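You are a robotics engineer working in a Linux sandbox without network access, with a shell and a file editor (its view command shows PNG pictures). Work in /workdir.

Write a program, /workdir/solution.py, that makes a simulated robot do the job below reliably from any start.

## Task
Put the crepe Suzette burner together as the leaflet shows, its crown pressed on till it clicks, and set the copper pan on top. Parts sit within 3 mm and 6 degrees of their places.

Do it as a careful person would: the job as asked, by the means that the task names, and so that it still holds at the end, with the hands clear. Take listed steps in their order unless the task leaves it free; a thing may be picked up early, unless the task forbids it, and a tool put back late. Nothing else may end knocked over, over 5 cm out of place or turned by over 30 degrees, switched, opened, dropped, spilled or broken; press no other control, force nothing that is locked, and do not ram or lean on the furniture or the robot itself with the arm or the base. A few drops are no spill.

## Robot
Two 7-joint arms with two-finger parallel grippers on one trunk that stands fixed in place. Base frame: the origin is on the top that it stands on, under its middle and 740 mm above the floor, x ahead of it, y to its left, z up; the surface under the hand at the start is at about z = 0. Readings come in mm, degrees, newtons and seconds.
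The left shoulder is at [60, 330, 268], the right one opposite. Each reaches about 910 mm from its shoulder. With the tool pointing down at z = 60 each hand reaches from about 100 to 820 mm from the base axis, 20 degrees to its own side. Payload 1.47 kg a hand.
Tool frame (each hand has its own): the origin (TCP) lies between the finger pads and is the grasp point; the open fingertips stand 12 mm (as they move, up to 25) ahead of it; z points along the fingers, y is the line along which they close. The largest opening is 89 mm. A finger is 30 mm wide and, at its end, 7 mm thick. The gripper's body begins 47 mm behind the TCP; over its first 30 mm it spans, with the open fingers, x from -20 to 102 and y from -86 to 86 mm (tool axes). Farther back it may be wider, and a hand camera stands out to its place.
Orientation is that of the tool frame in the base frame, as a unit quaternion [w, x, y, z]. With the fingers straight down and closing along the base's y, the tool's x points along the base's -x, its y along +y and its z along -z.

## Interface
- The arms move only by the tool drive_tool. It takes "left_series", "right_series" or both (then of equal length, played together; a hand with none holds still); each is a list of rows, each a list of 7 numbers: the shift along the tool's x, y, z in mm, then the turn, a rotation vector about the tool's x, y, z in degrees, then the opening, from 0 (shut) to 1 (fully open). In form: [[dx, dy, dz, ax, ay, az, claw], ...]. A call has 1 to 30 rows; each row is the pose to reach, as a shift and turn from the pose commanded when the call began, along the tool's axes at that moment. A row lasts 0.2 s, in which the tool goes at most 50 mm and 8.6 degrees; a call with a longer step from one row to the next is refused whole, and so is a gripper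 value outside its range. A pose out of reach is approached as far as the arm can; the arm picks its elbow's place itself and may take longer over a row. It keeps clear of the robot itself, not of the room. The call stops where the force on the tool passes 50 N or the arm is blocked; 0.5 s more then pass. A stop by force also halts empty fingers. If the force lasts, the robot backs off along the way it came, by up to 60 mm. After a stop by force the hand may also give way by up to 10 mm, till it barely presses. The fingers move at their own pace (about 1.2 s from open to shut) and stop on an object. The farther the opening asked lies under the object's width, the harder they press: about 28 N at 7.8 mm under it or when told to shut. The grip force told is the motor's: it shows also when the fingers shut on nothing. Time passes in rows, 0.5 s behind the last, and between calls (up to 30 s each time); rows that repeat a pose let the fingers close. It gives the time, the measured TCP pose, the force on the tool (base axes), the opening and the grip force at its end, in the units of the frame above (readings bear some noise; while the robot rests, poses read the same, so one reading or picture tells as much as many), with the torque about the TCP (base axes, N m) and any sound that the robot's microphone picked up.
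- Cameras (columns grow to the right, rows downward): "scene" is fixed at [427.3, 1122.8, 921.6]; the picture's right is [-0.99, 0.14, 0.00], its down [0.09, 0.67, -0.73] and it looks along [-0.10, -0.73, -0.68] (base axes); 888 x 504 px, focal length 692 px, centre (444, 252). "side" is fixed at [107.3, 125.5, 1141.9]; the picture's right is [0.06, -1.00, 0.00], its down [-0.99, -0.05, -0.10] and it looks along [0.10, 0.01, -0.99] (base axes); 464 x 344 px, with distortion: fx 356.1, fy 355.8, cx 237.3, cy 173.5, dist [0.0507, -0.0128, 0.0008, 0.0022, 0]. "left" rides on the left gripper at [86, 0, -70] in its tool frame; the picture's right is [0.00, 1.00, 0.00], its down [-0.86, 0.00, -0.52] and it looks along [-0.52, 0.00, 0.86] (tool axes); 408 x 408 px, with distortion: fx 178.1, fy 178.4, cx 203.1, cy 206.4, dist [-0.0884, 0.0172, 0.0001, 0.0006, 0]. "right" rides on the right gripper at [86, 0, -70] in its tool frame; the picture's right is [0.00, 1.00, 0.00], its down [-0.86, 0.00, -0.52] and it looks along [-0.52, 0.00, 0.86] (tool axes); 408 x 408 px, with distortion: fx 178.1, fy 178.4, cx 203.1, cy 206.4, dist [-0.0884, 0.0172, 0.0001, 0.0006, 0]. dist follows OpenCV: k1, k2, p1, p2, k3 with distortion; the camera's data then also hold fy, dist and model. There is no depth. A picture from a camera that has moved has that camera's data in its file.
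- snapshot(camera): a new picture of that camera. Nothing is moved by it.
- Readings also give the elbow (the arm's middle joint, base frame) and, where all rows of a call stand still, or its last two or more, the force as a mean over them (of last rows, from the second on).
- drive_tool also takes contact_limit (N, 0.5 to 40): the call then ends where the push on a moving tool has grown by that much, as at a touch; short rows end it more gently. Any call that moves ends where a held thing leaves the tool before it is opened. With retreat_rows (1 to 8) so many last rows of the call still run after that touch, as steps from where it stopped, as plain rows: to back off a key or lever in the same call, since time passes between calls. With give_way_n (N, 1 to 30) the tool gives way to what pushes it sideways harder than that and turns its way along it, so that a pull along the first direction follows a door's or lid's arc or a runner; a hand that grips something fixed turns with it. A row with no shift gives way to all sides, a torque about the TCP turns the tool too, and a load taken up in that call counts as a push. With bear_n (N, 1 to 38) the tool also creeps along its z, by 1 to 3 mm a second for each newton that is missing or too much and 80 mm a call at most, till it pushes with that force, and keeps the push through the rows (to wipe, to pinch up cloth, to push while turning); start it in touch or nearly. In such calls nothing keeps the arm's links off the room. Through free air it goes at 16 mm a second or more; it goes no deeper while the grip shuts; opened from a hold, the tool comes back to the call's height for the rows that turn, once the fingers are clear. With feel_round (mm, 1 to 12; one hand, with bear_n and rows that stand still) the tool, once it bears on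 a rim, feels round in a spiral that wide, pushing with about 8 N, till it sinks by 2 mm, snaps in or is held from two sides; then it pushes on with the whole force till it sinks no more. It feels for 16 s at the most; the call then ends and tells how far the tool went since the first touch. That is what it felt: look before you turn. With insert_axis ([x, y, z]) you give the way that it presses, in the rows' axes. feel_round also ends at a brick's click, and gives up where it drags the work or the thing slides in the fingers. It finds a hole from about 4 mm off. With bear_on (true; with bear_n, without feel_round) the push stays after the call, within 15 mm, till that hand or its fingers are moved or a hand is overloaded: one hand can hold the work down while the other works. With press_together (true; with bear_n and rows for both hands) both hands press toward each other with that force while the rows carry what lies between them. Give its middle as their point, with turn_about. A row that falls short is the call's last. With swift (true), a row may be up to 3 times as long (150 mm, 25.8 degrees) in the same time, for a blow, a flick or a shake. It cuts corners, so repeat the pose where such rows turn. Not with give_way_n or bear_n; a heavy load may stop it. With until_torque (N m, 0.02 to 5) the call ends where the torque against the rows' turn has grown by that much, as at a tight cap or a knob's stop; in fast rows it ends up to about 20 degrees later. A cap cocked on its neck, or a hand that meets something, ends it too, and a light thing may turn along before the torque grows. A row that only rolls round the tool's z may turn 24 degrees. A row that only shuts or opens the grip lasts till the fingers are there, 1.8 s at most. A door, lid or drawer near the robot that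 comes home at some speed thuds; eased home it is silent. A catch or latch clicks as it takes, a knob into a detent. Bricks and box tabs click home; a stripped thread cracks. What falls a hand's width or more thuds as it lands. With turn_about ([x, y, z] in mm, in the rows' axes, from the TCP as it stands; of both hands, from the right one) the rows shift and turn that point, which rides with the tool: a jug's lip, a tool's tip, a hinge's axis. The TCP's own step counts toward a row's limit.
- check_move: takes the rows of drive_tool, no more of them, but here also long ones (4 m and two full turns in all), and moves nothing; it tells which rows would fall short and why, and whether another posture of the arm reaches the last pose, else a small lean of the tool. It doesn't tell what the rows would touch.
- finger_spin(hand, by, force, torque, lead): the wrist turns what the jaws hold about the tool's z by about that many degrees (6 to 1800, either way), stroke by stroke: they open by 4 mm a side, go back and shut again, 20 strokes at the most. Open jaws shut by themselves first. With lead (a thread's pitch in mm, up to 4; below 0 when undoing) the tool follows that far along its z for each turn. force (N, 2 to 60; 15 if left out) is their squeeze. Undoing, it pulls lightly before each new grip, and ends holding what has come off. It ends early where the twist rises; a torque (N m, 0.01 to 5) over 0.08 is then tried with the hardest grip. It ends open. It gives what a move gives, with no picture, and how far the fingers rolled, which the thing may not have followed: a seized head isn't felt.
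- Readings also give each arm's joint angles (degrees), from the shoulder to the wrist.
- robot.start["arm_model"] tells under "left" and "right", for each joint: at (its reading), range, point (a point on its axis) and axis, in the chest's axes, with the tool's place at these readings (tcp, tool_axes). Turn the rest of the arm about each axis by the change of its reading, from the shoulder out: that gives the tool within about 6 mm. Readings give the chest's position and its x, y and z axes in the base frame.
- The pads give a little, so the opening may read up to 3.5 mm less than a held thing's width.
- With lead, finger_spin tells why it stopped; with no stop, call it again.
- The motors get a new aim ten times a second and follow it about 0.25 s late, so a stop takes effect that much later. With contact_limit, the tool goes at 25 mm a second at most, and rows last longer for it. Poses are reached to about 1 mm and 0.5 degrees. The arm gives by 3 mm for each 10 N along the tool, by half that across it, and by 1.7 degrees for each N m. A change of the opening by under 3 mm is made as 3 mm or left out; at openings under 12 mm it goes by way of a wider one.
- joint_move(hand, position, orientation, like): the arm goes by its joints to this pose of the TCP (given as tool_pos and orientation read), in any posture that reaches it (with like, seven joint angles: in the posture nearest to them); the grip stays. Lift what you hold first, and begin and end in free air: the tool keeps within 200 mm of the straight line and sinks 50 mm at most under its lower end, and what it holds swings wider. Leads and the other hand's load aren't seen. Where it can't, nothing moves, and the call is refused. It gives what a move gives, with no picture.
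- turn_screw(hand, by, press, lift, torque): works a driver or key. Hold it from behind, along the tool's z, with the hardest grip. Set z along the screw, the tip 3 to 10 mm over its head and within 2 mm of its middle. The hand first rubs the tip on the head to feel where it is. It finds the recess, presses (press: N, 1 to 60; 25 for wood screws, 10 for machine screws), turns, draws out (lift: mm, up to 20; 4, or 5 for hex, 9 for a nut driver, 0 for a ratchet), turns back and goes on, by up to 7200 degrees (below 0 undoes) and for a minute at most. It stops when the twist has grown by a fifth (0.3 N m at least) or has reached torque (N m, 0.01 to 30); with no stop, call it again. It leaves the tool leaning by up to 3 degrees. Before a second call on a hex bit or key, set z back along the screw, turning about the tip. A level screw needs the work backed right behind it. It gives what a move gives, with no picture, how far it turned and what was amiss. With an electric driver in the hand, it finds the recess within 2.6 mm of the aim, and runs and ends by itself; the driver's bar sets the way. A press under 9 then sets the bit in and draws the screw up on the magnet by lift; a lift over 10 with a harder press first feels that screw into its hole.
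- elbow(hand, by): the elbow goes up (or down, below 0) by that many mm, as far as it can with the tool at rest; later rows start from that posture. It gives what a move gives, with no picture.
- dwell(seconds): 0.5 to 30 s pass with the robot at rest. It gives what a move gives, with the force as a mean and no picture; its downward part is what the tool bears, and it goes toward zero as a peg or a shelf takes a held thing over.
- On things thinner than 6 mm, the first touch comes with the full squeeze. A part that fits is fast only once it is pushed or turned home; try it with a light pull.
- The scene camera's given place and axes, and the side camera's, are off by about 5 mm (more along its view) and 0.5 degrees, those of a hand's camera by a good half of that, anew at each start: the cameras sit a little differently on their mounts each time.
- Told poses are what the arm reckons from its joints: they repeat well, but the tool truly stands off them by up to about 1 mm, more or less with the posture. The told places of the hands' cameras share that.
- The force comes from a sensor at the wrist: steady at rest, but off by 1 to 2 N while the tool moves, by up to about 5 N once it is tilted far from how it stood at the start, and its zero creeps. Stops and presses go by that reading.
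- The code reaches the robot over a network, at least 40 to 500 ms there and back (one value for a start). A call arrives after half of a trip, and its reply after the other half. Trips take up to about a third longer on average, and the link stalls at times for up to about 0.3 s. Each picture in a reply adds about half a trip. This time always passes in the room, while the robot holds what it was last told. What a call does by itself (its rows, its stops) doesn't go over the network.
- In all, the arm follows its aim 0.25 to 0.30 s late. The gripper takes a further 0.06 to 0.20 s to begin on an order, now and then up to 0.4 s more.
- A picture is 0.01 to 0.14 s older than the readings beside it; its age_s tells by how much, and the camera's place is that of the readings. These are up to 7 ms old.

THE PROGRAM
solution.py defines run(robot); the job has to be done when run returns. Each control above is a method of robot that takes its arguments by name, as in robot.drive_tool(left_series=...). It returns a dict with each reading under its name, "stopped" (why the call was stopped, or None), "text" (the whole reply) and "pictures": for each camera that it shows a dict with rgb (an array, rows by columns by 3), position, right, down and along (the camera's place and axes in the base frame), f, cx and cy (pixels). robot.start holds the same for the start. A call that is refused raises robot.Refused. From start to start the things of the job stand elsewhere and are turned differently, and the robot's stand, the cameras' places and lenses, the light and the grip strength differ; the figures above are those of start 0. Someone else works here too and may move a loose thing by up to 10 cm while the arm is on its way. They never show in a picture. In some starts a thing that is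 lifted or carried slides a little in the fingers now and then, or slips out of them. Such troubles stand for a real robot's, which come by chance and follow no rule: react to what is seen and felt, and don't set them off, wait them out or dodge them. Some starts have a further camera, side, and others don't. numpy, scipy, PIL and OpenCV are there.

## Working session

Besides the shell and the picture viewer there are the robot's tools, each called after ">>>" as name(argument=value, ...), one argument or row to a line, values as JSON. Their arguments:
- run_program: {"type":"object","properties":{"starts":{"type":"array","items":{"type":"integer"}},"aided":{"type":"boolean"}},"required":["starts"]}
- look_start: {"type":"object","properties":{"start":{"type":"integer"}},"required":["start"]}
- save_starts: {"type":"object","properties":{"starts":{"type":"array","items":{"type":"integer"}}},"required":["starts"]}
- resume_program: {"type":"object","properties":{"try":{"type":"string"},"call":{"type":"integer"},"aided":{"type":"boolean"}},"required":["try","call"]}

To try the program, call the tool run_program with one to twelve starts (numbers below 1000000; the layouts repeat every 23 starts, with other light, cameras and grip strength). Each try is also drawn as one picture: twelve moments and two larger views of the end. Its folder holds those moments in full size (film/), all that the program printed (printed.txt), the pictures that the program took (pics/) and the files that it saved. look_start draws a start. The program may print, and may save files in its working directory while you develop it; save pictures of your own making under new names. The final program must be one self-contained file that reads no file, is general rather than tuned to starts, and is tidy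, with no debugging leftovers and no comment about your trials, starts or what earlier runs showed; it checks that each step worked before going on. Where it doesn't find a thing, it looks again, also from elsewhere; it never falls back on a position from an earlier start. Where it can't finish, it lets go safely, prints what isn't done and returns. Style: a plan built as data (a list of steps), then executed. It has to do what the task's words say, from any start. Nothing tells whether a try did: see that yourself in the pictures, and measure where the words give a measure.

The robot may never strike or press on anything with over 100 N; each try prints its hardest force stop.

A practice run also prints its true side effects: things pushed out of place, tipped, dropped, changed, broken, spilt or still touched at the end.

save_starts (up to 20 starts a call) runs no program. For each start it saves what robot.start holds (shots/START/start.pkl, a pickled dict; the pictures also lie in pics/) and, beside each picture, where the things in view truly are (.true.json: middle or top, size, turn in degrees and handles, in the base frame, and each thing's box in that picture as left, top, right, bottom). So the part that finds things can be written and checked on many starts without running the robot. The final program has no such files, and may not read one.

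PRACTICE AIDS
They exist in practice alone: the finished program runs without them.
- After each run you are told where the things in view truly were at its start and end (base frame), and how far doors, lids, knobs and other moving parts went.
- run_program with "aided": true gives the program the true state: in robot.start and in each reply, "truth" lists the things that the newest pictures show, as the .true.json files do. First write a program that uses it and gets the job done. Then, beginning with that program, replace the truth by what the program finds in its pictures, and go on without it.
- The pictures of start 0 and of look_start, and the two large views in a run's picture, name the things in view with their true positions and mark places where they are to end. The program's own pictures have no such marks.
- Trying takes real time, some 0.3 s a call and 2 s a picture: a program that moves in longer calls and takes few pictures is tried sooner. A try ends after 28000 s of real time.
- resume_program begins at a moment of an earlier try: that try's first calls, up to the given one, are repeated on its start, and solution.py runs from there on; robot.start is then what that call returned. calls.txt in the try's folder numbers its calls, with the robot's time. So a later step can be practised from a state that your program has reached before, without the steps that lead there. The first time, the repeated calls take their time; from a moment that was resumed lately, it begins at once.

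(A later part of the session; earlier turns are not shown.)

```bash
cd /workdir && cat src/a_geom.py src/b_arm.py src/c_parts.py
```

```text
from contextlib import suppress
from copy import copy
from dataclasses import dataclass, replace
from functools import cached_property
from itertools import cycle, product
from typing import Callable

import cv2
import numpy as np
from scipy.fft import fft2, ifft2, next_fast_len
from scipy.optimize import least_squares
from scipy.sparse.csgraph import dijkstra
from scipy.spatial.distance import cdist
from scipy.spatial.transform import Rotation

# ----------------------------------------------------------------------------
# Geometry. Lengths are in mm, angles in degrees, poses are 4 x 4 matrices.
# ----------------------------------------------------------------------------

X, Y, Z = 0, 1, 2


def spin(axis, degrees):
    """Rotation matrices about one coordinate axis."""
    angle = np.radians(np.asarray(degrees, float))
    i, j = ((1, 2), (2, 0), (0, 1))[axis]
    matrix = np.zeros(angle.shape + (3, 3))
    matrix[..., axis, axis] = 1
    matrix[..., i, i] = matrix[..., j, j] = np.cos(angle)
    matrix[..., j, i] = np.sin(angle)
    matrix[..., i, j] = -np.sin(angle)
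    return matrix


def frame(position=(0, 0, 0), rotation=np.eye(3)):
    pose = np.zeros(np.shape(position)[:-1] + (4, 4))
    pose[..., :3, :3], pose[..., :3, 3], pose[..., 3, 3] = rotation, position, 1
    return pose


def shift(x=0.0, y=0.0, z=0.0):
    return frame((x, y, z))


def turn(axis, degrees):
    return frame(rotation=spin(axis, degrees))


def upright(x, y, z=0.0, yaw=0.0):
    return frame((x, y, z), spin(Z, yaw))


def inverse(pose):
    return frame(-pose[:3, :3].T @ pose[:3, 3], pose[:3, :3].T)


def carry(pose, points):
    return np.asarray(points, float) @ pose[:3, :3].T + pose[:3, 3]


def from_twist(twist):
    """The pose for a shift and a rotation vector."""
    return frame(twist[..., :3], Rotation.from_rotvec(twist[..., 3:], degrees=True).as_matrix())


def to_twist(pose):
    return np.r_[pose[:3, 3], Rotation.from_matrix(pose[:3, :3]).as_rotvec(degrees=True)]


def wrap(degrees, period=360):
    return (np.asarray(degrees) + period / 2) % period - period / 2


def heading(vector):
    return float(np.degrees(np.arctan2(vector[1], vector[0])))


def yaw_of(pose):
    return heading(pose[:3, X])


def lean_of(pose):
    return float(np.degrees(np.arccos(np.clip(pose[Z, Z], -1, 1))))


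def length(vectors):
    return np.linalg.norm(vectors, axis=-1)


def between(values, low, high):
    return (values > low) & (values < high)


@dataclass
class Block:
    """A box with rounded upright edges that stands on its pose; a cylinder is all rounding."""

    pose: np.ndarray
    height: float
    radius: float = 0.0
    half_x: float = 0.0
    half_y: float = 0.0
    bore: float = 0.0
    trust: float = 1.0       # gaps count so many times over where the block's place is known closely
    least: float = -np.inf   # no gap counts as less, for a place that is only better avoided

    def placed(self, pose, trust=1.0):
        return replace(self, pose=pose @ self.pose, trust=trust)

    def distance(self, points):
        x, y, z = np.moveaxis((points - self.pose[:3, 3]) @ self.pose[:3, :3], -1, 0)
        beside = corner_distance(abs(x) - self.half_x, abs(y) - self.half_y) - self.radius
        if self.bore:
            beside = np.maximum(beside, self.bore - np.hypot(x, y))
        return corner_distance(beside, np.maximum(-z, z - self.height))

    def balls(self):
        """Balls (x, y, z, radius) that roughly fill a block that is no wider than long."""
        radius = self.radius + self.half_y
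        inset = min(radius / 2, self.height / 2)
        return placed_balls(self.pose, np.array([
            (x, 0, z, radius) for x in np.arange(-self.half_x, self.half_x + 1, 22.0)
            for z in np.arange(inset, self.height - inset + 1, 20.0)]))


def placed_balls(pose, balls):
    return np.c_[carry(pose, balls[:, :3]), balls[:, 3]]


def corner_distance(a, b):
    """Signed distance from the quadrant in which both a and b are negative."""
    return np.hypot(np.maximum(a, 0), np.maximum(b, 0)) + np.minimum(np.maximum(a, b), 0)


# ----------------------------------------------------------------------------
# The arms: kinematics, bulk and paths through free air
# ----------------------------------------------------------------------------

UPPER_ARM = np.array([52.5, 0, 293.0])
FOREARM = np.array([-77.5, 0, 342.5])
WRIST_TO_TCP = np.array([-76.0, 0, 247.0])
FINGERS_DOWN = frame(rotation=np.diag([-1.0, 1, -1]))
CAMERA = shift(86, 0, -70) @ turn(Y, -31.15) @ turn(Z, 90)
FULL_GAP = 89.0
JOINT_WEIGHT = np.array([1, 1, 0.7, 0.8, 0.5, 0.5, 0.2])
EASY_JOINTS = ((-130, -95, -60, 30, -80, 10, -100), (130, 95, 60, 165, 80, 150, 100))  # where detours may lead
PATH_SEARCHES = ((25, 50), (13, 120), (5, 500))  # the margins that a way should keep, and the tries with each
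CARRY_MARGINS = (20, 14)  # the margin in each search for a way with a load
MOST_AZIMUTH = 150.0    # no arm swings round behind its shoulder
OWN_MARGIN = 5.0        # added where an arm comes near itself
FINGERTIP_GRACE = 18.0  # fingertips may come this much nearer to the table
CARRY_HEIGHTS = (15, 45, 80, 120, 165)

# Balls (link, x, y, z, radius) that cover the left arm; the right one is its mirror image.
LINK_BALLS = np.array([
    (1, 0, -60, 0, 60), (1, 0, -52, 70, 60), (1, 0, -15, 130, 58), (1, 0, 0, 190, 55),
    (2, 25, 0, 245, 55), (2, 52, 0, 293, 58),
    (3, 0, 72, 0, 60), (3, -62, 70, 45, 62), (3, -77, 30, 110, 60), (3, -77, 0, 170, 52),
    (4, 0, 20, -120, 50), (4, 0, 55, -60, 46), (4, 0, 55, 0, 50),
    (5, 0, 0, 0, 50), (5, -76, 0, -5, 52), (5, -76, 0, 40, 48), (5, -76, 0, 85, 48)])
UPPER_BALLS, LOWER_BALLS = slice(0, 4), slice(10, None)

# The pole that stands between the arms.
POLE = [Block(shift(), 50, radius=52), Block(shift(), 110, radius=25),
        Block(shift(-20, 0, 83), 28, radius=20, half_x=77, half_y=13),
        Block(shift(0, 0, 105) @ turn(Y, -15.3), 760, radius=24),
        Block(shift(-60, 0, 780), 200, radius=60, half_x=130)]
FENCE = Block(shift(-1100), 2000, half_x=1000)  # no arm crosses over behind the pole


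def finger_reach(gap):
    """How far the fingertips stand ahead of the TCP at this opening."""
    return np.sqrt(55**2 - (gap / 2 - 8.9) ** 2) - 30


def gripper_balls(gap):
    """Balls (x, y, z, radius) in the tool frame that cover the gripper and its camera."""
    y, z = gap / 2, finger_reach(gap)
    finger = [(x, y + 4, z - back, 5) for x in (-10, 0, 10) for back in (5, 15, 25)]
    finger += [(x, y + 10, z - 36, 10) for x in (-6, 6)]
    linkage = [(0, y + 18, z - 48, 16), (0, y + 25, z - 61, 19), (0, y / 2 + 32, -72, 22)]
    side = np.array(finger + linkage + [(0, 33, -68, 29), (0, 24, -100, 37), (0, 48, -155, 15)])
    middle = [(0, 0, -68, 29), (0, 0, -135, 45), (-40, 0, -90, 22), (-40, 0, -112, 22),
              (98, 0, -82, 22), (72, 0, -100, 13), (50, 0, -116, 13)]
    return np.vstack([side, side * (1, -1, 1, 1), middle])


def effort(turns):
    """How much it takes to turn the joints by these angles."""
    return length(turns * JOINT_WEIGHT)


def passage(start, goal, step=1.5):
    return np.linspace(start, goal, int(effort(goal - start) / step) + 2)


def grow(tree, target, free):
    """Extend a tree, a list of ways from its root, towards a posture. Gives the new way, if it gets anywhere."""
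    way = tree[effort(np.array([way[-1] for way in tree]) - target).argmin()]
    postures = passage(way[-1], target)
    reached = np.cumprod(free(postures)).sum()
    if reached < min(5, len(postures)):
        return None
    tree.append(way + [target if reached == len(postures) else postures[reached * 3 // 4]])
    return tree[-1]


def shortened(way, free):
    """The way without the postures that can be left out."""
    for index in range(len(way) - 1, 1, -1):
        if free(passage(way[0], way[index])).all():
            return way[:1] + shortened(way[index:], free)
    return way[:1] + shortened(way[1:], free) if way else way


def cheapest(nodes, costs, free):
    """The cheapest free way from the first of some postures to the second, or None. Cost 0 means no leg.

    Legs are tested only when they lie on the way; those next to a blocked one become dearer.
    """
    checked = set()
    while len(checked) < 800:
        before = dijkstra(costs, indices=1, return_predecessors=True)[1]
        route = [0]
        while route[-1] > 1 or len(route) == 1:
            route.append(before[route[-1]])
        if route[-1] < 0:
            break
        fresh = [leg for leg in zip(route, route[1:]) if leg not in checked]
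        if not fresh:
            return list(nodes[route])
        for a, b in fresh:
            checked |= {(a, b), (b, a)}
            if not free(passage(nodes[a], nodes[b])).all():
                costs[a, b] = costs[b, a] = 0
                costs[[a, b]] *= 1.2
                costs[:, [a, b]] *= 1.2
    return None


class Arm:
    """The geometry of one arm. Joint angles come singly or as rows."""

    def __init__(self, name, start):
        model = start["arm_model"][name]
        self.shoulder = np.add(start["chest position"], model["point"][0])
        self.side = np.sign(self.shoulder[Y])
        self.sense = np.where(np.arange(7) % 2, 1, model["axis"][0][Z])
        self.low, self.high = np.array(model["range"]).T
        self.low[0], self.high[0] = -MOST_AZIMUTH, MOST_AZIMUTH
        foot = shift(*self.shoulder[:2])
        self.column = [Block(foot, 20, radius=64), Block(foot, 325, radius=52),
                       Block(foot @ shift(-60), 90, radius=10, half_x=30, half_y=25)]
        self.pedestal = self.column + [Block(foot, 160, radius=64), Block(foot, 92, radius=20, half_x=72, half_y=25)]
        self.shoulder_room = Block(foot @ shift(z=205), 200, radius=120)

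    def links(self, joints):
        """The place and the axes of each link; the last one is the tool."""
        angles = np.asarray(joints, float) * self.sense
        place = np.broadcast_to(self.shoulder, angles.shape[:-1] + (3,))
        axes, links = np.eye(3), []
        for index, offset in enumerate((None, None, None, UPPER_ARM, FOREARM, None, WRIST_TO_TCP)):
            if offset is not None:
                place = place + axes @ offset
            axes = axes @ spin(Y if index % 2 else Z, angles[..., index] + 180 * (index == 6))
            links.append((place, axes))
        return links

    def tool(self, joints):
        return frame(*self.links(joints)[-1])

    def balls(self, joints, tool_balls):
        """Centres and radii of the balls that cover the arm and what rides on its tool."""
        links = self.links(joints)
        groups = [LINK_BALLS[LINK_BALLS[:, 0] == index, 1:4] * (1, self.side, 1) for index in range(6)]
        centres = [place[..., None, :] + group @ np.swapaxes(axes, -1, -2)
                   for (place, axes), group in zip(links, groups + [tool_balls[:, :3]])]
        return np.concatenate(centres, -2), np.r_[LINK_BALLS[:, 4], tool_balls[:, 3]]

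    def gaps(self, joints, tool_balls, room):
        """How near the arm comes to the table, to itself and to each of the room's blocks."""
        centres, radii = self.balls(joints, tool_balls)
        lower = centres[..., LOWER_BALLS, :]
        own = length(lower[..., None, :] - centres[..., None, UPPER_BALLS, :]) - radii[UPPER_BALLS]
        own = np.min([own.min(-1)] + [block.distance(lower) for block in self.pedestal], 0)
        gaps = [centres[..., Z] - radii + np.where(radii <= 10, FINGERTIP_GRACE, 0),
                own - radii[LOWER_BALLS] - OWN_MARGIN]
        gaps += [np.maximum((block.distance(centres) - radii) * block.trust, block.least) for block in room]
        return np.stack([gap.min(-1) for gap in gaps], -1)

    def clearance(self, joints, tool_balls, room):
        return self.gaps(joints, tool_balls, room).min(-1)

    def postures(self, pose):
        """Joint angles that put the tool there, sampled along the elbow's free swing."""
        axes = pose[:3, :3] * (-1, -1, 1)
        away = axes.T @ (pose[:3, 3] - self.shoulder)
        j7 = wrap(heading((-away[X], away[Y])) + np.arange(-180, 180, 3.0))
        wrist_axes = axes @ spin(Z, -j7)
        span = pose[:3, 3] - wrist_axes @ WRIST_TO_TCP - self.shoulder
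        upper, fore = length(UPPER_ARM), length(FOREARM)
        with np.errstate(invalid="ignore"):
            j4 = np.degrees(np.arccos((length(span) ** 2 - upper**2 - fore**2) / (2 * upper * fore))
                            + np.arctan2(*UPPER_ARM[::2]) - np.arctan2(*FOREARM[::2]))
            by_elbow = spin(Y, -j4) @ UPPER_ARM + FOREARM
            by_wrist = np.einsum("nji,nj->ni", wrist_axes, span)
            roll = np.degrees(np.arcsin(-by_wrist[:, Y] / by_elbow[:, X]))
        found = []
        for j5 in (roll, wrap(180 - roll)):
            j6 = wrap(np.degrees(np.arctan2(by_elbow[:, X] * np.cos(np.radians(j5)), by_elbow[:, Z])
                                 - np.arctan2(by_wrist[:, X], by_wrist[:, Z])))
            ball = wrist_axes @ spin(Y, -j6) @ spin(Z, -j5) @ spin(Y, -j4)
            for way in (1, -1):
                j1 = np.degrees(np.arctan2(way * ball[:, 1, 2], way * ball[:, 0, 2]))
                j2 = np.degrees(way * np.arccos(np.clip(ball[:, 2, 2], -1, 1)))
                j3 = np.degrees(np.arctan2(way * ball[:, 2, 1], -way * ball[:, 2, 0]))
                found.append(np.stack([j1, j2, j3, j4, j5, j6, j7], 1))
        joints = np.concatenate(found) * self.sense
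        return joints[between(joints, self.low + 4, self.high - 4).all(1)]

    def strain(self, joints):
        """How awkward postures are: twisted, straight at elbow or wrist, or near the joints' ends."""
        spare = np.minimum(joints - self.low, self.high - joints)
        return ((joints[..., 2] / 45) ** 2 + (joints[..., 4] / 70) ** 2 + (joints[..., 6] / 200) ** 2
                + ((np.maximum(22 - spare, 0) / 10) ** 2).sum(-1)
                + (np.maximum(68 - joints[..., 3], 0) / 8) ** 2
                + (np.maximum(20 - abs(joints[..., 5]), 0) / 10) ** 2)

    def nearest(self, pose, joints):
        """The posture for this pose that lies closest to the given one, if there is any."""
        found = self.postures(pose)
        return found[effort(found - joints).argmin()] if len(found) else None

    def freedom(self, ends, tool_balls, room, margin):
        """A test of postures on a way between two ends: they keep a margin, as far as the ends allow."""
        at_ends = self.gaps(ends, tool_balls, room)
        widening = np.array([0.7, 0.7] + [0.7 if block.least < 0 else 0.1 for block in room])

        def free(joints):
            needed = (at_ends - 3 + widening * effort(joints[:, None] - ends)[..., None]).min(1)
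            return (self.gaps(joints, tool_balls, room) > np.minimum(needed, margin)).all(1)

        return free

    def path(self, start, goal, tool_balls, room):
        """Postures to pass through from start to goal in free air, both included, or None."""
        ends, chance = np.array([start, goal]), np.random.default_rng(0)
< truncated lines 348-453 >
    def balls(self, gap):
        """The gripper's bulk at the grasp and on its way there along the fingers."""
        balls = gripper_balls(gap)
        return np.vstack([balls, balls - (0, 0, self.inset, 0)]) if self.inset else balls


def pinches(place, width, opening, tilts=(0, 15, -15, 30, -30, 45, -45), cost=0.0):
    """Grasps whose fingertips reach down to `place` and close along its y, upright or leaning."""
    grasps = []
    for tilt in tilts:
        lean = np.sin(np.radians(tilt))
        tool = place @ shift(z=(15 - 20 * abs(lean)) * abs(lean)) @ turn(Y, tilt) @ turn(Z, 180) @ FINGERS_DOWN
        tool = tool @ shift(-20 * lean, 0, -finger_reach(width))
        grasps.append(Grasp(tool, width, opening, cost + abs(tilt) / 12 + (tilt < 0)))
    return grasps


@dataclass(eq=False)
class Shape:
    name: str
    edges: np.ndarray
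    solid: Callable      # solid(x, y, z) is true inside the thing
    bulk: list           # blocks that enclose it
    marks: list = ()     # (kind, level samples, weight): what it is known by from afar
    drums: list = ()     # upright cylinders as blocks, whose outline depends on the view
    period: float = 360  # it is the same after a turn by so much; 0 if it is round
    grasps: list = ()
    lookalikes: list = ()  # poses in which it looks nearly the same
    sides: list = ()       # poses in which it comes to lie if it falls over
    side_marks: list = ()  # what it is known by when it lies flat
    tips: list = ()        # poses into which it may tip in a slot

    def attitude(self, pose):
        """The way of resting on the table, upright or on a side, that is nearest to this pose."""
        return max([UPRIGHT, *self.sides], key=lambda attitude: attitude[Z, :3] @ pose[Z, :3])

    def propped(self, pose):
        """Whether in this pose it would be lying on something other than the table."""
        stand = pose @ inverse(self.attitude(pose))
        return lean_of(stand) > 5 or stand[Z, 3] > 5

    def balls(self, pose):
        """Small balls that are strewn over its edges when it has this pose."""
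        points = carry(pose, self.edges[:, :3])
        points = points[np.unique(points // 20, axis=0, return_index=True)[1]]
        return np.c_[points, np.full(len(points), 3)]

    def outline(self, eye):
        """Its edges for an eye at this place in its frame."""
        edges = [self.edges]
        for drum in self.drums:
            towards = carry(inverse(drum.pose), eye)[:2]
            if length(towards) > drum.radius:
                aside = np.degrees(np.arccos(drum.radius / length(towards)))
                side = line((drum.radius + 0.01, 0, 0), (drum.radius + 0.01, 0, drum.height))
                edges += [moved(drum.pose @ turn(Z, heading(towards) + way * aside), side) for way in (-1, 1)]
        return np.vstack(edges)


def rolling(radius):
    """The sides of a round thing."""
    return [shift(z=radius) @ turn(X, 90)]


def joined(members):
    """One shape made of several (shape, pose); the first gives it its name."""
    def solid(*coordinates):
        points = np.stack(coordinates, -1)
        return np.any([shape.solid(*np.moveaxis(carry(inverse(pose), points), -1, 0)) for shape, pose in members], 0)

    return replace(members[0][0], solid=solid,
                   edges=np.vstack([moved(pose, shape.edges) for shape, pose in members]),
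                   drums=[drum.placed(pose) for shape, pose in members for drum in shape.drums])


def base_shape():
    """The post with its notch stands towards -y."""
    post = [plate([(x * 14.5, 16), (x * 9.6, 71.8)], 7.35) for x in (-1, 1)]
    post.append(plate([(-4.55, 64.8), (4.55, 64.8)], 7.35))
    steps = [circle(*step) for step in ((84.8, 1.8), (84.8, 12), (80.9, 16), (56.1, 16), (53.4, 24),
                                        (31.1, 24), (31.1, 32.2), (27.3, 32.2))]

    def solid(x, y, z):
        r = np.hypot(x, y)
        body = z < np.interp(r, [53.4, 56, 56.05, 80.9, 84.7, 84.75], [24, 22, 16, 16, 12, -99])
        top = np.interp(abs(x), [4.55, 7.6, 9.6, 14.5, 14.6], [64.8, 71.8, 71.8, 16, -99])
        return (z > 1.8) & (body | between(r, 27.3, 31.1) & (z < 32.2) | between(y, -69.8, -55.1) & (z < top))

    return Shape(
        "burner base", np.vstack(steps + [moved(shift(0, -62.45), np.vstack(post))]), solid,
        bulk=[Block(shift(), 16, 85), Block(shift(), 24, 56), Block(shift(), 32, 31, bore=26),
              Block(shift(0, -62.5), 72, half_x=12, half_y=7.5)],
        marks=[(EDGE, circle(84.8, 10), 0.3), (DARK, rings((45, 75), 16), 0.3), (WARM, circle(29, 32), 0.2),
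               (WARM, rings((3, 6), 62, 0, -62), 0.1), (WARM, rings((3, 6), 32, 0, -62), 0.1)],
        grasps=[grasp for yaw in (60, 90, 120, 240, 270, 300) for grasp in
                pinches(upright(0, 0, 25.5, yaw), 62.2, 80, [0])])


def cup_shape():
    def solid(x, y, z):
        r = np.hypot(x, y)
        return (r < 25) & between(z, 0, np.where(r > 21.85, 36, 4))

    return Shape(
        "fuel cup", np.vstack([rings((25, 21.85), 36), circle(25, 0), circle(21.85, 4)]), solid,
        bulk=[Block(shift(), 36, 25)],
        marks=[(EDGE, circle(25, 36), 0.4), (EDGE, circle(21.85, 36), 0.6), (EDGE, circle(23, 3), 0.3),
               (WARM, rings((5, 12, 19), 36), -1.0)],
        drums=[Block(shift(z=2), 33, 25)], period=0, grasps=pinches(shift(z=12), 50, 70), sides=rolling(25))


def wick_shape():
    def solid(x, y, z):
        return between(z, 0, np.interp(np.hypot(x, y), [5.2, 6.95, 7, 20.9, 21], [54, 51, 26, 26, -99]))

    return Shape(
        "wick block", np.vstack([rings((21, 7), 26), circle(21, 1.5), circle(5.2, 54)]), solid,
        bulk=[Block(shift(), 26, 21), Block(shift(), 54, 7)],
        marks=[(EDGE, circle(21, 26), 0.5), (EDGE, circle(21, 3), 0.3), (WARM, rings((2, 4), 36), 0.25),
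               (WARM, rings((2, 4), 46), 0.25), (WARM, rings((17, 26), 26), -0.5)],
        drums=[Block(shift(z=3), 22, 21), Block(shift(z=27), 24, 7)],
        period=0, grasps=pinches(shift(z=35), 14, 34), sides=rolling(21))


def crown_shape():
    def solid(x, y, z):
        return between(np.hypot(x, y), 7.8, 29) & between(z, 0, 14)

    return Shape(
        "burner crown", np.vstack([rings((29, 7.8), 14), circle(29, 0)]), solid,
        bulk=[Block(shift(), 14, 29)],
        marks=[(EDGE, circle(29, 14), 0.5), (EDGE, circle(7.8, 14), 0.15), (WARM, rings((13, 19, 25), 14), 0.45),
               (WARM, rings((39, 45), 14), -0.6)],
        drums=[Block(shift(z=1), 12, 29)], period=0, grasps=pinches(shift(z=2.5), 58, 78))


def regulator_shape():
    """The disc lies at the origin and the arm runs along x."""
    edges = [circle(25, z, arc=(10, 350)) for z in (0, 3.1)] + [stripes(26, 83, (-3.7, 3.7), z) for z in (0, 3.1)]
    edges += [circle(2.54, 3.1, *(spin(Z, angle) @ (18.57, 0, 0))[:2]) for angle in range(0, 360, 30)]
    edges += [rings((11.57, 7.64), 11), circle(11.57, 3.1), box(84.1, 119.7, 7.7, 0, 14)]

    def solid(x, y, z):
        r = np.hypot(x, y)
        return ((between(r, 7.64, 25) | between(x, 20, 90) & (abs(y) < 3.7)) & between(z, 0, 3.1)
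                | between(r, 7.64, 11.57) & between(z, 0, 11)
                | between(x, 84.1, 119.7) & (abs(y) < 7.7) & between(z, 0, 14))

    grasps = pinches(upright(100, 0, 3, 180), 16, 36) + pinches(upright(100, 0, 3, 0), 16, 36, cost=4)
    for yaw in (0, 45, 135, 180, 225, 315):
        grasps += pinches(upright(0, 0, 4.8, yaw), 23.1, 40, cost=4 + 2 * between(yaw, 90, 270))
    return Shape(
        "flame regulator", np.vstack(edges), solid,
        bulk=[Block(shift(), 3, 25), Block(shift(), 11, 11.6), Block(shift(55), 3, half_x=35, half_y=4),
              Block(shift(102), 14, half_x=18, half_y=7.7)],
        marks=[(EDGE, circle(25, 3), 0.35), (EDGE, stripes(28, 82, (-3.7, 3.7), 3), 0.3),
               (EDGE, stripes(86, 118, (-8.5, 8.5), 10), 0.2), (DARK, stripes(88, 116, (-4, 0, 4), 10), 0.4),
               (DARK, stripes(70, 135, (-24, 24), 10), -0.4), (WARM, rings((12, 20), 3), -0.4)],
        grasps=grasps)


NOTCHES = (90, -30, 210)


def guard_shape():
    """The window faces -y, as the base's post does."""
    edges = []
    for radius in (57, 60):
        front = -np.sqrt(radius**2 - 15**2)
        edges += [circle(radius, 0, arc=(-73, 253)), circle(radius, 62, arc=(-103, -77))]
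        edges += [line((x, front, 0), (x, front, 62)) for x in (-15, 15)]
        edges += [circle(radius, 84, arc=(angle + 5, angle + 115)) for angle in NOTCHES]
    notch = moved(shift(0, -58.33), plate([(-4.5, 84), (-4.5, 70), (4.5, 70), (4.5, 84)], 1.5))
    edges += [moved(turn(Z, angle + 90), notch) for angle in NOTCHES]

    def solid(x, y, z):
        in_notch = (abs(wrap(np.degrees(np.arctan2(y, x)) - 90, 120)) < 4.55) & (z > 70)
        in_window = (abs(x) < 15) & (y < 0) & (z < 62)
        return between(np.hypot(x, y), 57, 60) & between(z, 0, 84) & ~in_notch & ~in_window

    grasps = [grasp for angle in NOTCHES for offset in (30, 60, 90) for way in (90, -90)
              for grasp in pinches(turn(Z, angle + offset) @ upright(57.7, 0, 60, way), 5, 26, (0, 15, -15, 45, -45))]
    return Shape(
        "wind guard", np.vstack(edges), solid,
        bulk=[Block(shift(), 84, 60, bore=57)],
        marks=[(EDGE, rings((56.5, 60.5), 84), 0.5), (WARM, circle(58.5, 76), 0.35), (WARM, circle(58.5, 32), 0.35)],
        drums=[Block(shift(z=2), 81, 60)], grasps=grasps, lookalikes=[turn(Z, 120), turn(Z, 240)],
        sides=rolling(60))


def support_shape():
    """The slot that straddles the guard's wall lies at the origin, the tall tip towards x."""
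    outline = [(-14.6, 0), (-14.6, 16), (-34.6, 30.3), (-34.6, 42.2), (17.5, 42.2), (22.5, 49),
               (29, 49), (29, 32.3), (14.6, 16), (14.6, 0)]

    def solid(x, y, z):
        top = np.interp(x, [17.5, 22.5], [42.2, 49])
        bottom = np.interp(x, [-34.6, -14.6, -14.5, 14.5, 14.6, 29], [30.3, 16, 0, 0, 16, 32.3])
        return (abs(y) < 3.95) & between(x, -34.6, 29) & between(z, bottom, top)

    grasps = pinches(upright(21, 0, 24, 180), 8, 22) + pinches(upright(-22, 0, 25, 0), 8, 22, cost=0.5)
    grasps += [grasp for yaw in (0, 180) for grasp in pinches(upright(0, 0, 33, yaw), 8, 22, cost=4)]
    sides = {way: shift(z=4) @ turn(X, 90 * way) @ shift(z=-30) for way in (1, -1)}
    for way, facing in product(sides, (1, -1)):
        towards_top = facing * np.array([45, 35, 55, 15, 0, -15])
        lying = pinches(upright(-2.8, -7 * way, 1, -90 * way * facing), 63.6, 80, towards_top, cost=5)
        lying += pinches(upright(-5, 8.9 * way, 1, 90 - 90 * facing), 42.2, 54, (0, 15, -15), cost=5)
        grasps += [replace(grasp, tool=inverse(sides[way]) @ grasp.tool) for grasp in lying]
    on_edge = [turn(Y, angle) @ shift(-x, 0, -z)
               for angle, x, z in ((66, 14.6, 0), (-56.6, -14.6, 0), (186.8, 22.5, 49))]
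    edges = plate(outline, 4)
    around = np.vstack([line((-46, 0, z), (41, 0, z), 3) for z in range(-10, 60, 3)])
    inside = solid(*around[:, :3].T)
    return Shape(
        "pan support", edges, solid,
        bulk=[Block(shift(-3, 0, 16), 30, half_x=32, half_y=4), Block(shift(), 16, half_x=15, half_y=4)],
        marks=[(EDGE, stripes(-33, 27, (-4, 4), 42), 0.4), (DARK, stripes(-32, 26, (-1, 1), 38), 0.5),
               (DARK, stripes(-50, 45, (-24, 24), 38), -0.7)],
        grasps=grasps, lookalikes=[shift(-5) @ turn(Z, 180)], sides=[*sides.values(), *on_edge],
        side_marks=[(EDGE, edges[edges[:, Y] == 4] * (1, 0, 1, 1, 1, 1), 0.5), (DARK, around[inside], 0.7),
                    (DARK, around[~inside], -0.8)],
        tips=[shift(z=25) @ turn(Y, angle) @ shift(z=-25) for angle in (-54, -36, -18, 18, 36, 54)])


SLOTS = [shift(0, y, 4) for y in (-45, 0, 45)]


def rack_shape():
    def solid(x, y, z):
        return (abs(x) < 30) & (abs(y) < 65) & between(z, 0, 16)

    edges = box(-30, 30, 65, 0, 16)
    return Shape(
        "slotted block", edges, solid,
        bulk=[Block(shift(), 16, half_x=30, half_y=65)],
        marks=[(EDGE, edges[edges[:, Z] == 16], 0.6), (WARM, stripes(-26, 26, (-59, -22, 22, 59), 16), 0.6),
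               (WARM, stripes(-26, 26, (-80, 80), 16), -0.3), (DARK, stripes(-24, 24, (-45, 0, 45), 38), 0.2),
               (DARK, stripes(-60, 60, (-90, 90), 16), -0.2)],
        period=180)


def pan_shape():
    """The bowl lies at the origin and the handle runs along x."""
    handle = [(91, 23.3), (111.1, 35), (200, 42.6), (200, 34.1), (111.1, 25.7), (95, 18.7)]

    def solid(x, y, z):
        r = np.hypot(x, y)
        return ((r < 89.8) & (z > 0.2) & between(z - np.interp(r, [68.8, 88.3], [2, 26.6]), -2.2, -0.2)
                | (abs(y) < 7) & between(x, 89, 200)
                & between(z - np.interp(x, [91, 111, 200], [23.3, 35, 42.6]), -8.2, -0.2))

    on_wall = shift(73.4, 0, 6.7) @ turn(Y, 39.8)
    grasps = [replace(grasp, inset=38) for angle in 22.5 * np.arange(1, 16) for way in (90, -90) for grasp in
              pinches(turn(Z, angle) @ on_wall @ turn(Z, way), 3, 12, [0], 6 - 6 * np.cos(np.radians(angle)))]
    return Shape(
        "copper pan", np.vstack([rings((90, 88.35), 26.65), circle(68.8, 2), circle(69.75, 0), plate(handle, 7.35)]),
        solid,
        bulk=[Block(shift(), 28, 90), Block(shift(145, 0, 20), 24, half_x=55, half_y=7.4)],
        marks=[(EDGE, circle(89.8, 26), 0.45), (EDGE, circle(69, 3), 0.3),
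               (WARM, stripes(105, 195, (-3, 3), 36), 0.35)],
        grasps=grasps)


def leaflet_shape():
    """A board that leans back towards y, with three rows of drawings on it and a wall behind it."""
    sheet = shift(0, -94) @ turn(X, 62.5)

    def printed(middles, half, up):
        return moved(sheet, np.vstack([line((x - half, up, 0), (x + half, up, 0), 4) for x in middles]))

    def solid(x, y, z):
        return (abs(x) < 210) & (y < 45) & between(z, 0, (y + 93) * 1.9)

    rules = [printed([0], 205, up) for up in (0, 90, 178, 265, 297)]
    columns = [moved(sheet, line((x, 92, 0), (x, 265, 0), 4)) for x in (-210, -100, 0, 100, 210)]
    wall = Block(shift(0, 610), 2000, half_x=3000, half_y=500)
    odds_and_ends = Block(shift(0, 50), 140, half_x=3000, half_y=70, least=8)
    drawings, paper = (-150, -50, 50, 145), (-100, 0, 100)
    return Shape(
        "leaflet", np.vstack(rules + columns), solid,
        bulk=[Block(sheet @ shift(0, 150, -100), 102, half_x=212, half_y=152), wall, odds_and_ends],
        marks=[(INK, printed(drawings, 22, 195), 0.35), (INK, printed(paper, 12, 228), -0.3),
               (INK, printed(drawings, 20, 114), 0.35), (INK, printed(paper, 16, 114), -0.35),
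               (INK, printed((-117, 82), 20, 40), 0.3), (INK, printed((-178, -45, 0, 25), 18, 40), -0.35)])


BASE, CUP, WICK, CROWN, REGULATOR = base_shape(), cup_shape(), wick_shape(), crown_shape(), regulator_shape()
GUARD, SUPPORT, RACK, PAN = guard_shape(), support_shape(), rack_shape(), pan_shape()
LEAFLET = leaflet_shape()
```

```bash
cd /workdir && sed -n 250,301p src/b_arm.py; sed -n 1,70p src/c_parts.py; cat src/e_reach.py src/f_hand.py
```

```text
            return (self.gaps(joints, tool_balls, room) > np.minimum(needed, margin)).all(1)

        return free

    def path(self, start, goal, tool_balls, room):
        """Postures to pass through from start to goal in free air, both included, or None."""
        ends, chance = np.array([start, goal]), np.random.default_rng(0)
        low, high = np.min([*ends, EASY_JOINTS[0]], 0), np.max([*ends, EASY_JOINTS[1]], 0)

        def aim(nearby):
            if chance.random() < 0.4:
                return chance.normal(nearby, 9 / JOINT_WEIGHT)
            back, out = chance.uniform((-10, -30), (45, 30))
            middle = start + chance.random() * (goal - start) + (0, -back, 0, -out, 0, back + out, 0)
            return chance.normal(middle, chance.uniform(0, 15) / JOINT_WEIGHT)

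        for margin, rounds in PATH_SEARCHES:
            free = self.freedom(ends, tool_balls, room, margin)
            trees = [[start]], [[goal]]
            for count in range(rounds):
                tree, other = trees if count % 2 else trees[::-1]
                target = aim(tree[chance.integers(len(tree))][-1]) if count else goal
                branch = grow(tree, np.clip(target, low, high) if count else goal, free)
                meeting = branch and grow(other, branch[-1], free)
                if meeting and np.allclose(meeting[-1], branch[-1]):
                    way = branch + meeting[::-1]
                    return shortened(way if count % 2 else way[::-1], free)
        return None

    def low_path(self, guide, tool_balls, room):
        """Short legs near a path through free air that keep a load level and close above the table."""
        guide = np.vstack([passage(a, b, 7)[:-1] for a, b in zip(guide, guide[1:])] + guide[-1:])
        ends, end, chance = guide[[0, -1]], self.tool(guide[-1]), np.random.default_rng(0)
        on_table = end[Z, 3] - (carry(end, tool_balls[:, :3])[:, Z] - tool_balls[:, 3]).min()
        seeds = np.vstack([guide, passage(*ends, 10)])
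        stops = np.vstack([ends, guide[1:-1][self.tool(guide[1:-1])[:, Z, :3] @ end[Z, :3] > 0.98]])
        for margin in CARRY_MARGINS:
            fresh, free = [], self.freedom(ends, tool_balls, room, margin)
            for posture in chance.choice(seeds, 300):
                tool = self.tool(posture)
                place = chance.normal(tool[:2, 3], chance.uniform(20, 100))
                axes = spin(Z, chance.normal(yaw_of(tool @ inverse(end)), 10)) @ end[:3, :3]
                fresh += [self.nearest(frame([*place, on_table + height], axes), posture) for height in CARRY_HEIGHTS]
            stops = np.vstack([stops, *[posture for posture in fresh if posture is not None]])
            seeds = stops = stops[free(stops)]
            places = self.tool(stops)[:, :3, 3]
            efforts, risks = cdist(*[stops * JOINT_WEIGHT] * 2), np.maximum(places[:, Z] - on_table, 0) / 30
            short = (cdist(places, places) < 140) & (efforts < 35)
            way = cheapest(stops, short * (efforts + 5) * (1 + np.add.outer(risks, risks)), free)
            if way:
                return way
        return None


# ----------------------------------------------------------------------------
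# The things on the table. Each has its own frame, with z = 0 under its foot.
# ----------------------------------------------------------------------------

EDGE_STEP = 2.0
EDGE, DARK, WARM, INK = "edge", "dark", "warm", "ink"
UPRIGHT = np.eye(4)


def circle(radius, z, x=0.0, y=0.0, arc=(0, 360)):
    """Edge samples: rows of a point and the edge's direction there."""
    count = round(np.radians(arc[1] - arc[0]) * radius / EDGE_STEP)
    angle = np.radians(arc[0] + (np.arange(count) + 0.5) / count * (arc[1] - arc[0]))
    cos, sin = np.cos(angle), np.sin(angle)
    return np.c_[x + radius * cos, y + radius * sin, z + 0 * angle, -sin, cos, 0 * angle]


def line(start, end, step=EDGE_STEP):
    span = np.subtract(end, start, dtype=float)
    count = max(2, round(length(span) / step))
    share = np.arange(1, count + 1)[:, None] / (count + 1)
    return np.c_[start + share * span, np.tile(span / length(span), (count, 1))]


def rings(radii, z, x=0.0, y=0.0):
    return np.vstack([circle(radius, z, x, y) for radius in radii])


def stripes(x0, x1, ys, z):
    return np.vstack([line((x0, y, z), (x1, y, z)) for y in ys])


def plate(outline, half):
    """The edges of a plate with this outline in x and z."""
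    sides = [line((a[0], y, a[1]), (b[0], y, b[1])) for a, b in zip(outline, outline[1:]) for y in (-half, half)]
    corners = [line((x, -half, z), (x, half, z), 1.0) for x, z in dict.fromkeys(outline)]
    return np.vstack(sides + corners)


def box(x0, x1, half, z0, z1):
    return plate([(x0, z0), (x0, z1), (x1, z1), (x1, z0), (x0, z0)], half)


def moved(pose, edges):
    return np.c_[carry(pose, edges[:, :3]), edges[:, 3:] @ pose[:3, :3].T]


@dataclass
class Grasp:
    tool: np.ndarray    # the tool's pose in the part's frame
    width: float
    opening: float
    cost: float
    inset: float = 0.0  # so much of the way in and out goes along the fingers

    @property
    def release(self):
        return min(self.opening, self.width + 12)

    def balls(self, gap):
        """The gripper's bulk at the grasp and on its way there along the fingers."""
        balls = gripper_balls(gap)
        return np.vstack([balls, balls - (0, 0, self.inset, 0)]) if self.inset else balls


def pinches(place, width, opening, tilts=(0, 15, -15, 30, -30, 45, -45), cost=0.0):
    """Grasps whose fingertips reach down to `place` and close along its y, upright or leaning."""
    grasps = []


# ----------------------------------------------------------------------------
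# Choosing how an arm takes a part and sets it down
# ----------------------------------------------------------------------------

@dataclass
class Stance:
    cost: float
    tool: np.ndarray    # the tool's pose at the foot of an upright stroke
    joints: np.ndarray  # the posture at its top


def crowding(clearance):
    return np.where(clearance < 3, np.inf, (np.maximum(22 - clearance, 0) / 8) ** 2)


def upstroke(arm, tool, rise, joints):
    """The postures in which the tool rises from a pose, by a height or a vector, if the arm follows without a jump."""
    stroke = [joints]
    for offset in np.linspace(0, rise if np.ndim(rise) else (0, 0, rise), 4)[1:]:
        joints = arm.nearest(frame(offset) @ tool, stroke[-1])
        if joints is None or abs(joints - stroke[-1]).max() > 28:
            return None
        stroke.append(joints)
    return np.array(stroke)


def stance(arm, tool, rise, balls, room, limit=np.inf, like=None):
    """The best way to work an upright stroke that ends at this pose, if one costs less than limit."""
    options = arm.postures(tool)
    costs = arm.strain(options)
    if like is not None:
        wrist_flips = options[:, 5] * like[5] < 0
        costs = costs + effort(options - like) / 60 + 5 * wrist_flips
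    order = np.argsort(costs)[:120:3]
    order = order[costs[order] < limit]
    if not len(order):
        return None
    costs = costs[order] + crowding(arm.clearance(options[order], balls, room))
    for best in np.argsort(costs)[:3]:
        stroke = upstroke(arm, tool, rise, options[order[best]]) if costs[best] < limit else None
        if stroke is not None:
            along = arm.strain(stroke) + crowding(arm.clearance(stroke, balls, room))
            cost = costs[best] + along.max() - along[0]
            return Stance(cost, tool, stroke[-1]) if cost < limit else None
    return None


def best_stance(arm, tools, rise, balls, room, limit=np.inf, like=None):
    best = None
    for tool in tools if limit > 0 else ():
        best = stance(arm, tool, rise, balls, room, best.cost if best else limit, like) or best
    return best


def turns_of(shape, pose):
    """All the poses that come to the same for this shape."""
    return [pose @ turn(Z, yaw) for yaw in np.arange(0, 360, shape.period or 15)]


# ----------------------------------------------------------------------------
# The hands
# ----------------------------------------------------------------------------

OTHER_POSTURE = 40.0  # joints that lie further than this from those asked for belong to another posture


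class Trouble(Exception):
    """Something did not go as it should have."""


class Lost(Trouble):
    """A thing is not where it was thought to be."""

    def __init__(self, thing, how="is not where it was"):
        super().__init__(f"the {thing.shape.name} {how}")
        self.thing = thing


class Thing:
    """A shape that stands on the table or rides on a bearer: another thing or a hand."""

    def __init__(self, shape, pose, bearer=None):
        self.shape, self.bearer = shape, bearer
        self.pose = pose
        self.fitted = False

    @property
    def pose(self):
        return self.bearer.pose @ self.local if self.bearer else self.local

    @pose.setter
    def pose(self, pose):
        self.local = inverse(self.bearer.pose) @ pose if self.bearer else pose

    def ride_on(self, bearer):
        pose, self.bearer = self.pose, bearer
        self.pose = pose


class Hand:
    """One arm with its gripper, as the robot's controls move it."""

    def __init__(self, robot, name):
        self.robot, self.name = robot, name
        self.arm = Arm(name, robot.start)
        self.mount = None
        self.load, self.load_gap = None, 0.0
        self.opening = FULL_GAP
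        self.free_height = 0.0   # the height at which it last left the free air
        self.heard = ""
        self.play = np.eye(4)
        self.read(robot.start)

    @property
    def pose(self):
        return self.reading @ self.play

    def read(self, reply):
        w, *vector = reply[f"{self.name}_orientation"]
        self.reading = frame(reply[f"{self.name}_tool_pos"], Rotation.from_quat([*vector, w]).as_matrix())
        self.joints = np.array(reply[f"{self.name}_joint angles"])
        self.gap = reply[f"{self.name}_finger_gap"]
        self.heard += reply.get("heard") or ""

    def follow_camera(self, picture):
        """Reckon the tool's pose from its camera's, which takes in the joints' play."""
        self.play = inverse(self.reading) @ camera_pose(picture) @ inverse(CAMERA)

    def command(self, control, **arguments):
        """Call one of the robot's controls. Gives the reason why it was stopped, if it was."""
        reply = control(**arguments)
        self.read(reply)
        if self.load and (self.gap < self.load_gap / 2 or "left the tool" in (reply["stopped"] or "")):
            thing, self.load = self.load, None
            thing.ride_on(None)
            raise Lost(thing)
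        return reply["stopped"]

    def balls(self):
        """Balls in the tool frame that cover the gripper and its load."""
        loads = [self.load.shape.balls(self.load.local)] if self.load else []
        return np.vstack([gripper_balls(self.gap), *loads])

    def glide(self, target, pace=20.0, **options):
        """Move the tool straight to a pose, by `pace` mm a row."""
        twist = to_twist(inverse(self.pose) @ target)
        count = int(np.clip(np.ceil(max(length(twist[:3]) / pace, length(twist[3:]) / 5)), 1, 29))
        rows = [[*(twist * min(row / count, 1)).tolist(), self.opening / FULL_GAP] for row in range(1, count + 2)]
        self.command(self.robot.drive_tool, **{f"{self.name}_series": rows}, **options)

    def rise(self, height):
        self.glide(shift(z=height) @ self.pose, 12 if self.load else 20)

    def withdraw(self):
        """Go straight back up into the free air."""
        if self.pose[Z, 3] < self.free_height - 5:
            self.rise(self.free_height - self.pose[Z, 3])

    def grip(self, opening):
        self.opening = opening
        self.glide(self.pose)

    def swing(self, goal):
        """Go straight through joint space, in legs that the controller accepts. Tells whether it took this posture."""
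        poses = self.arm.tool(np.linspace(self.joints, goal, 21))
        places = poses[:, :3, 3]
        bow = length(places - np.linspace(places[0], places[-1], 21)).max()
        if bow < 100 and places[:, Z].min() > places[[0, -1], Z].min() - 30:
            *vector, w = Rotation.from_matrix(poses[-1, :3, :3]).as_quat().tolist()
            try:
                stopped = self.command(self.robot.joint_move, hand=self.name, position=places[-1].tolist(),
                                       orientation=[w, *vector], like=goal.tolist())
            except self.robot.Refused as refusal:
                if abs(goal - self.joints).max() < 15:
                    raise Trouble(f"the {self.name} arm cannot go on: {refusal}") from None
            else:
                if stopped:
                    raise Trouble(f"the {self.name} arm was stopped: {stopped}")
                return effort(self.joints - goal) < OTHER_POSTURE
        return self.swing((self.joints + goal) / 2) and self.swing(goal)

    def follow(self, path):
        """Pass through these postures into the free air. Tells whether the arm has kept to them."""
        kept = all(self.swing(posture) for posture in path[1:])
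        if kept:
            self.free_height = self.pose[Z, 3]
        return kept
```

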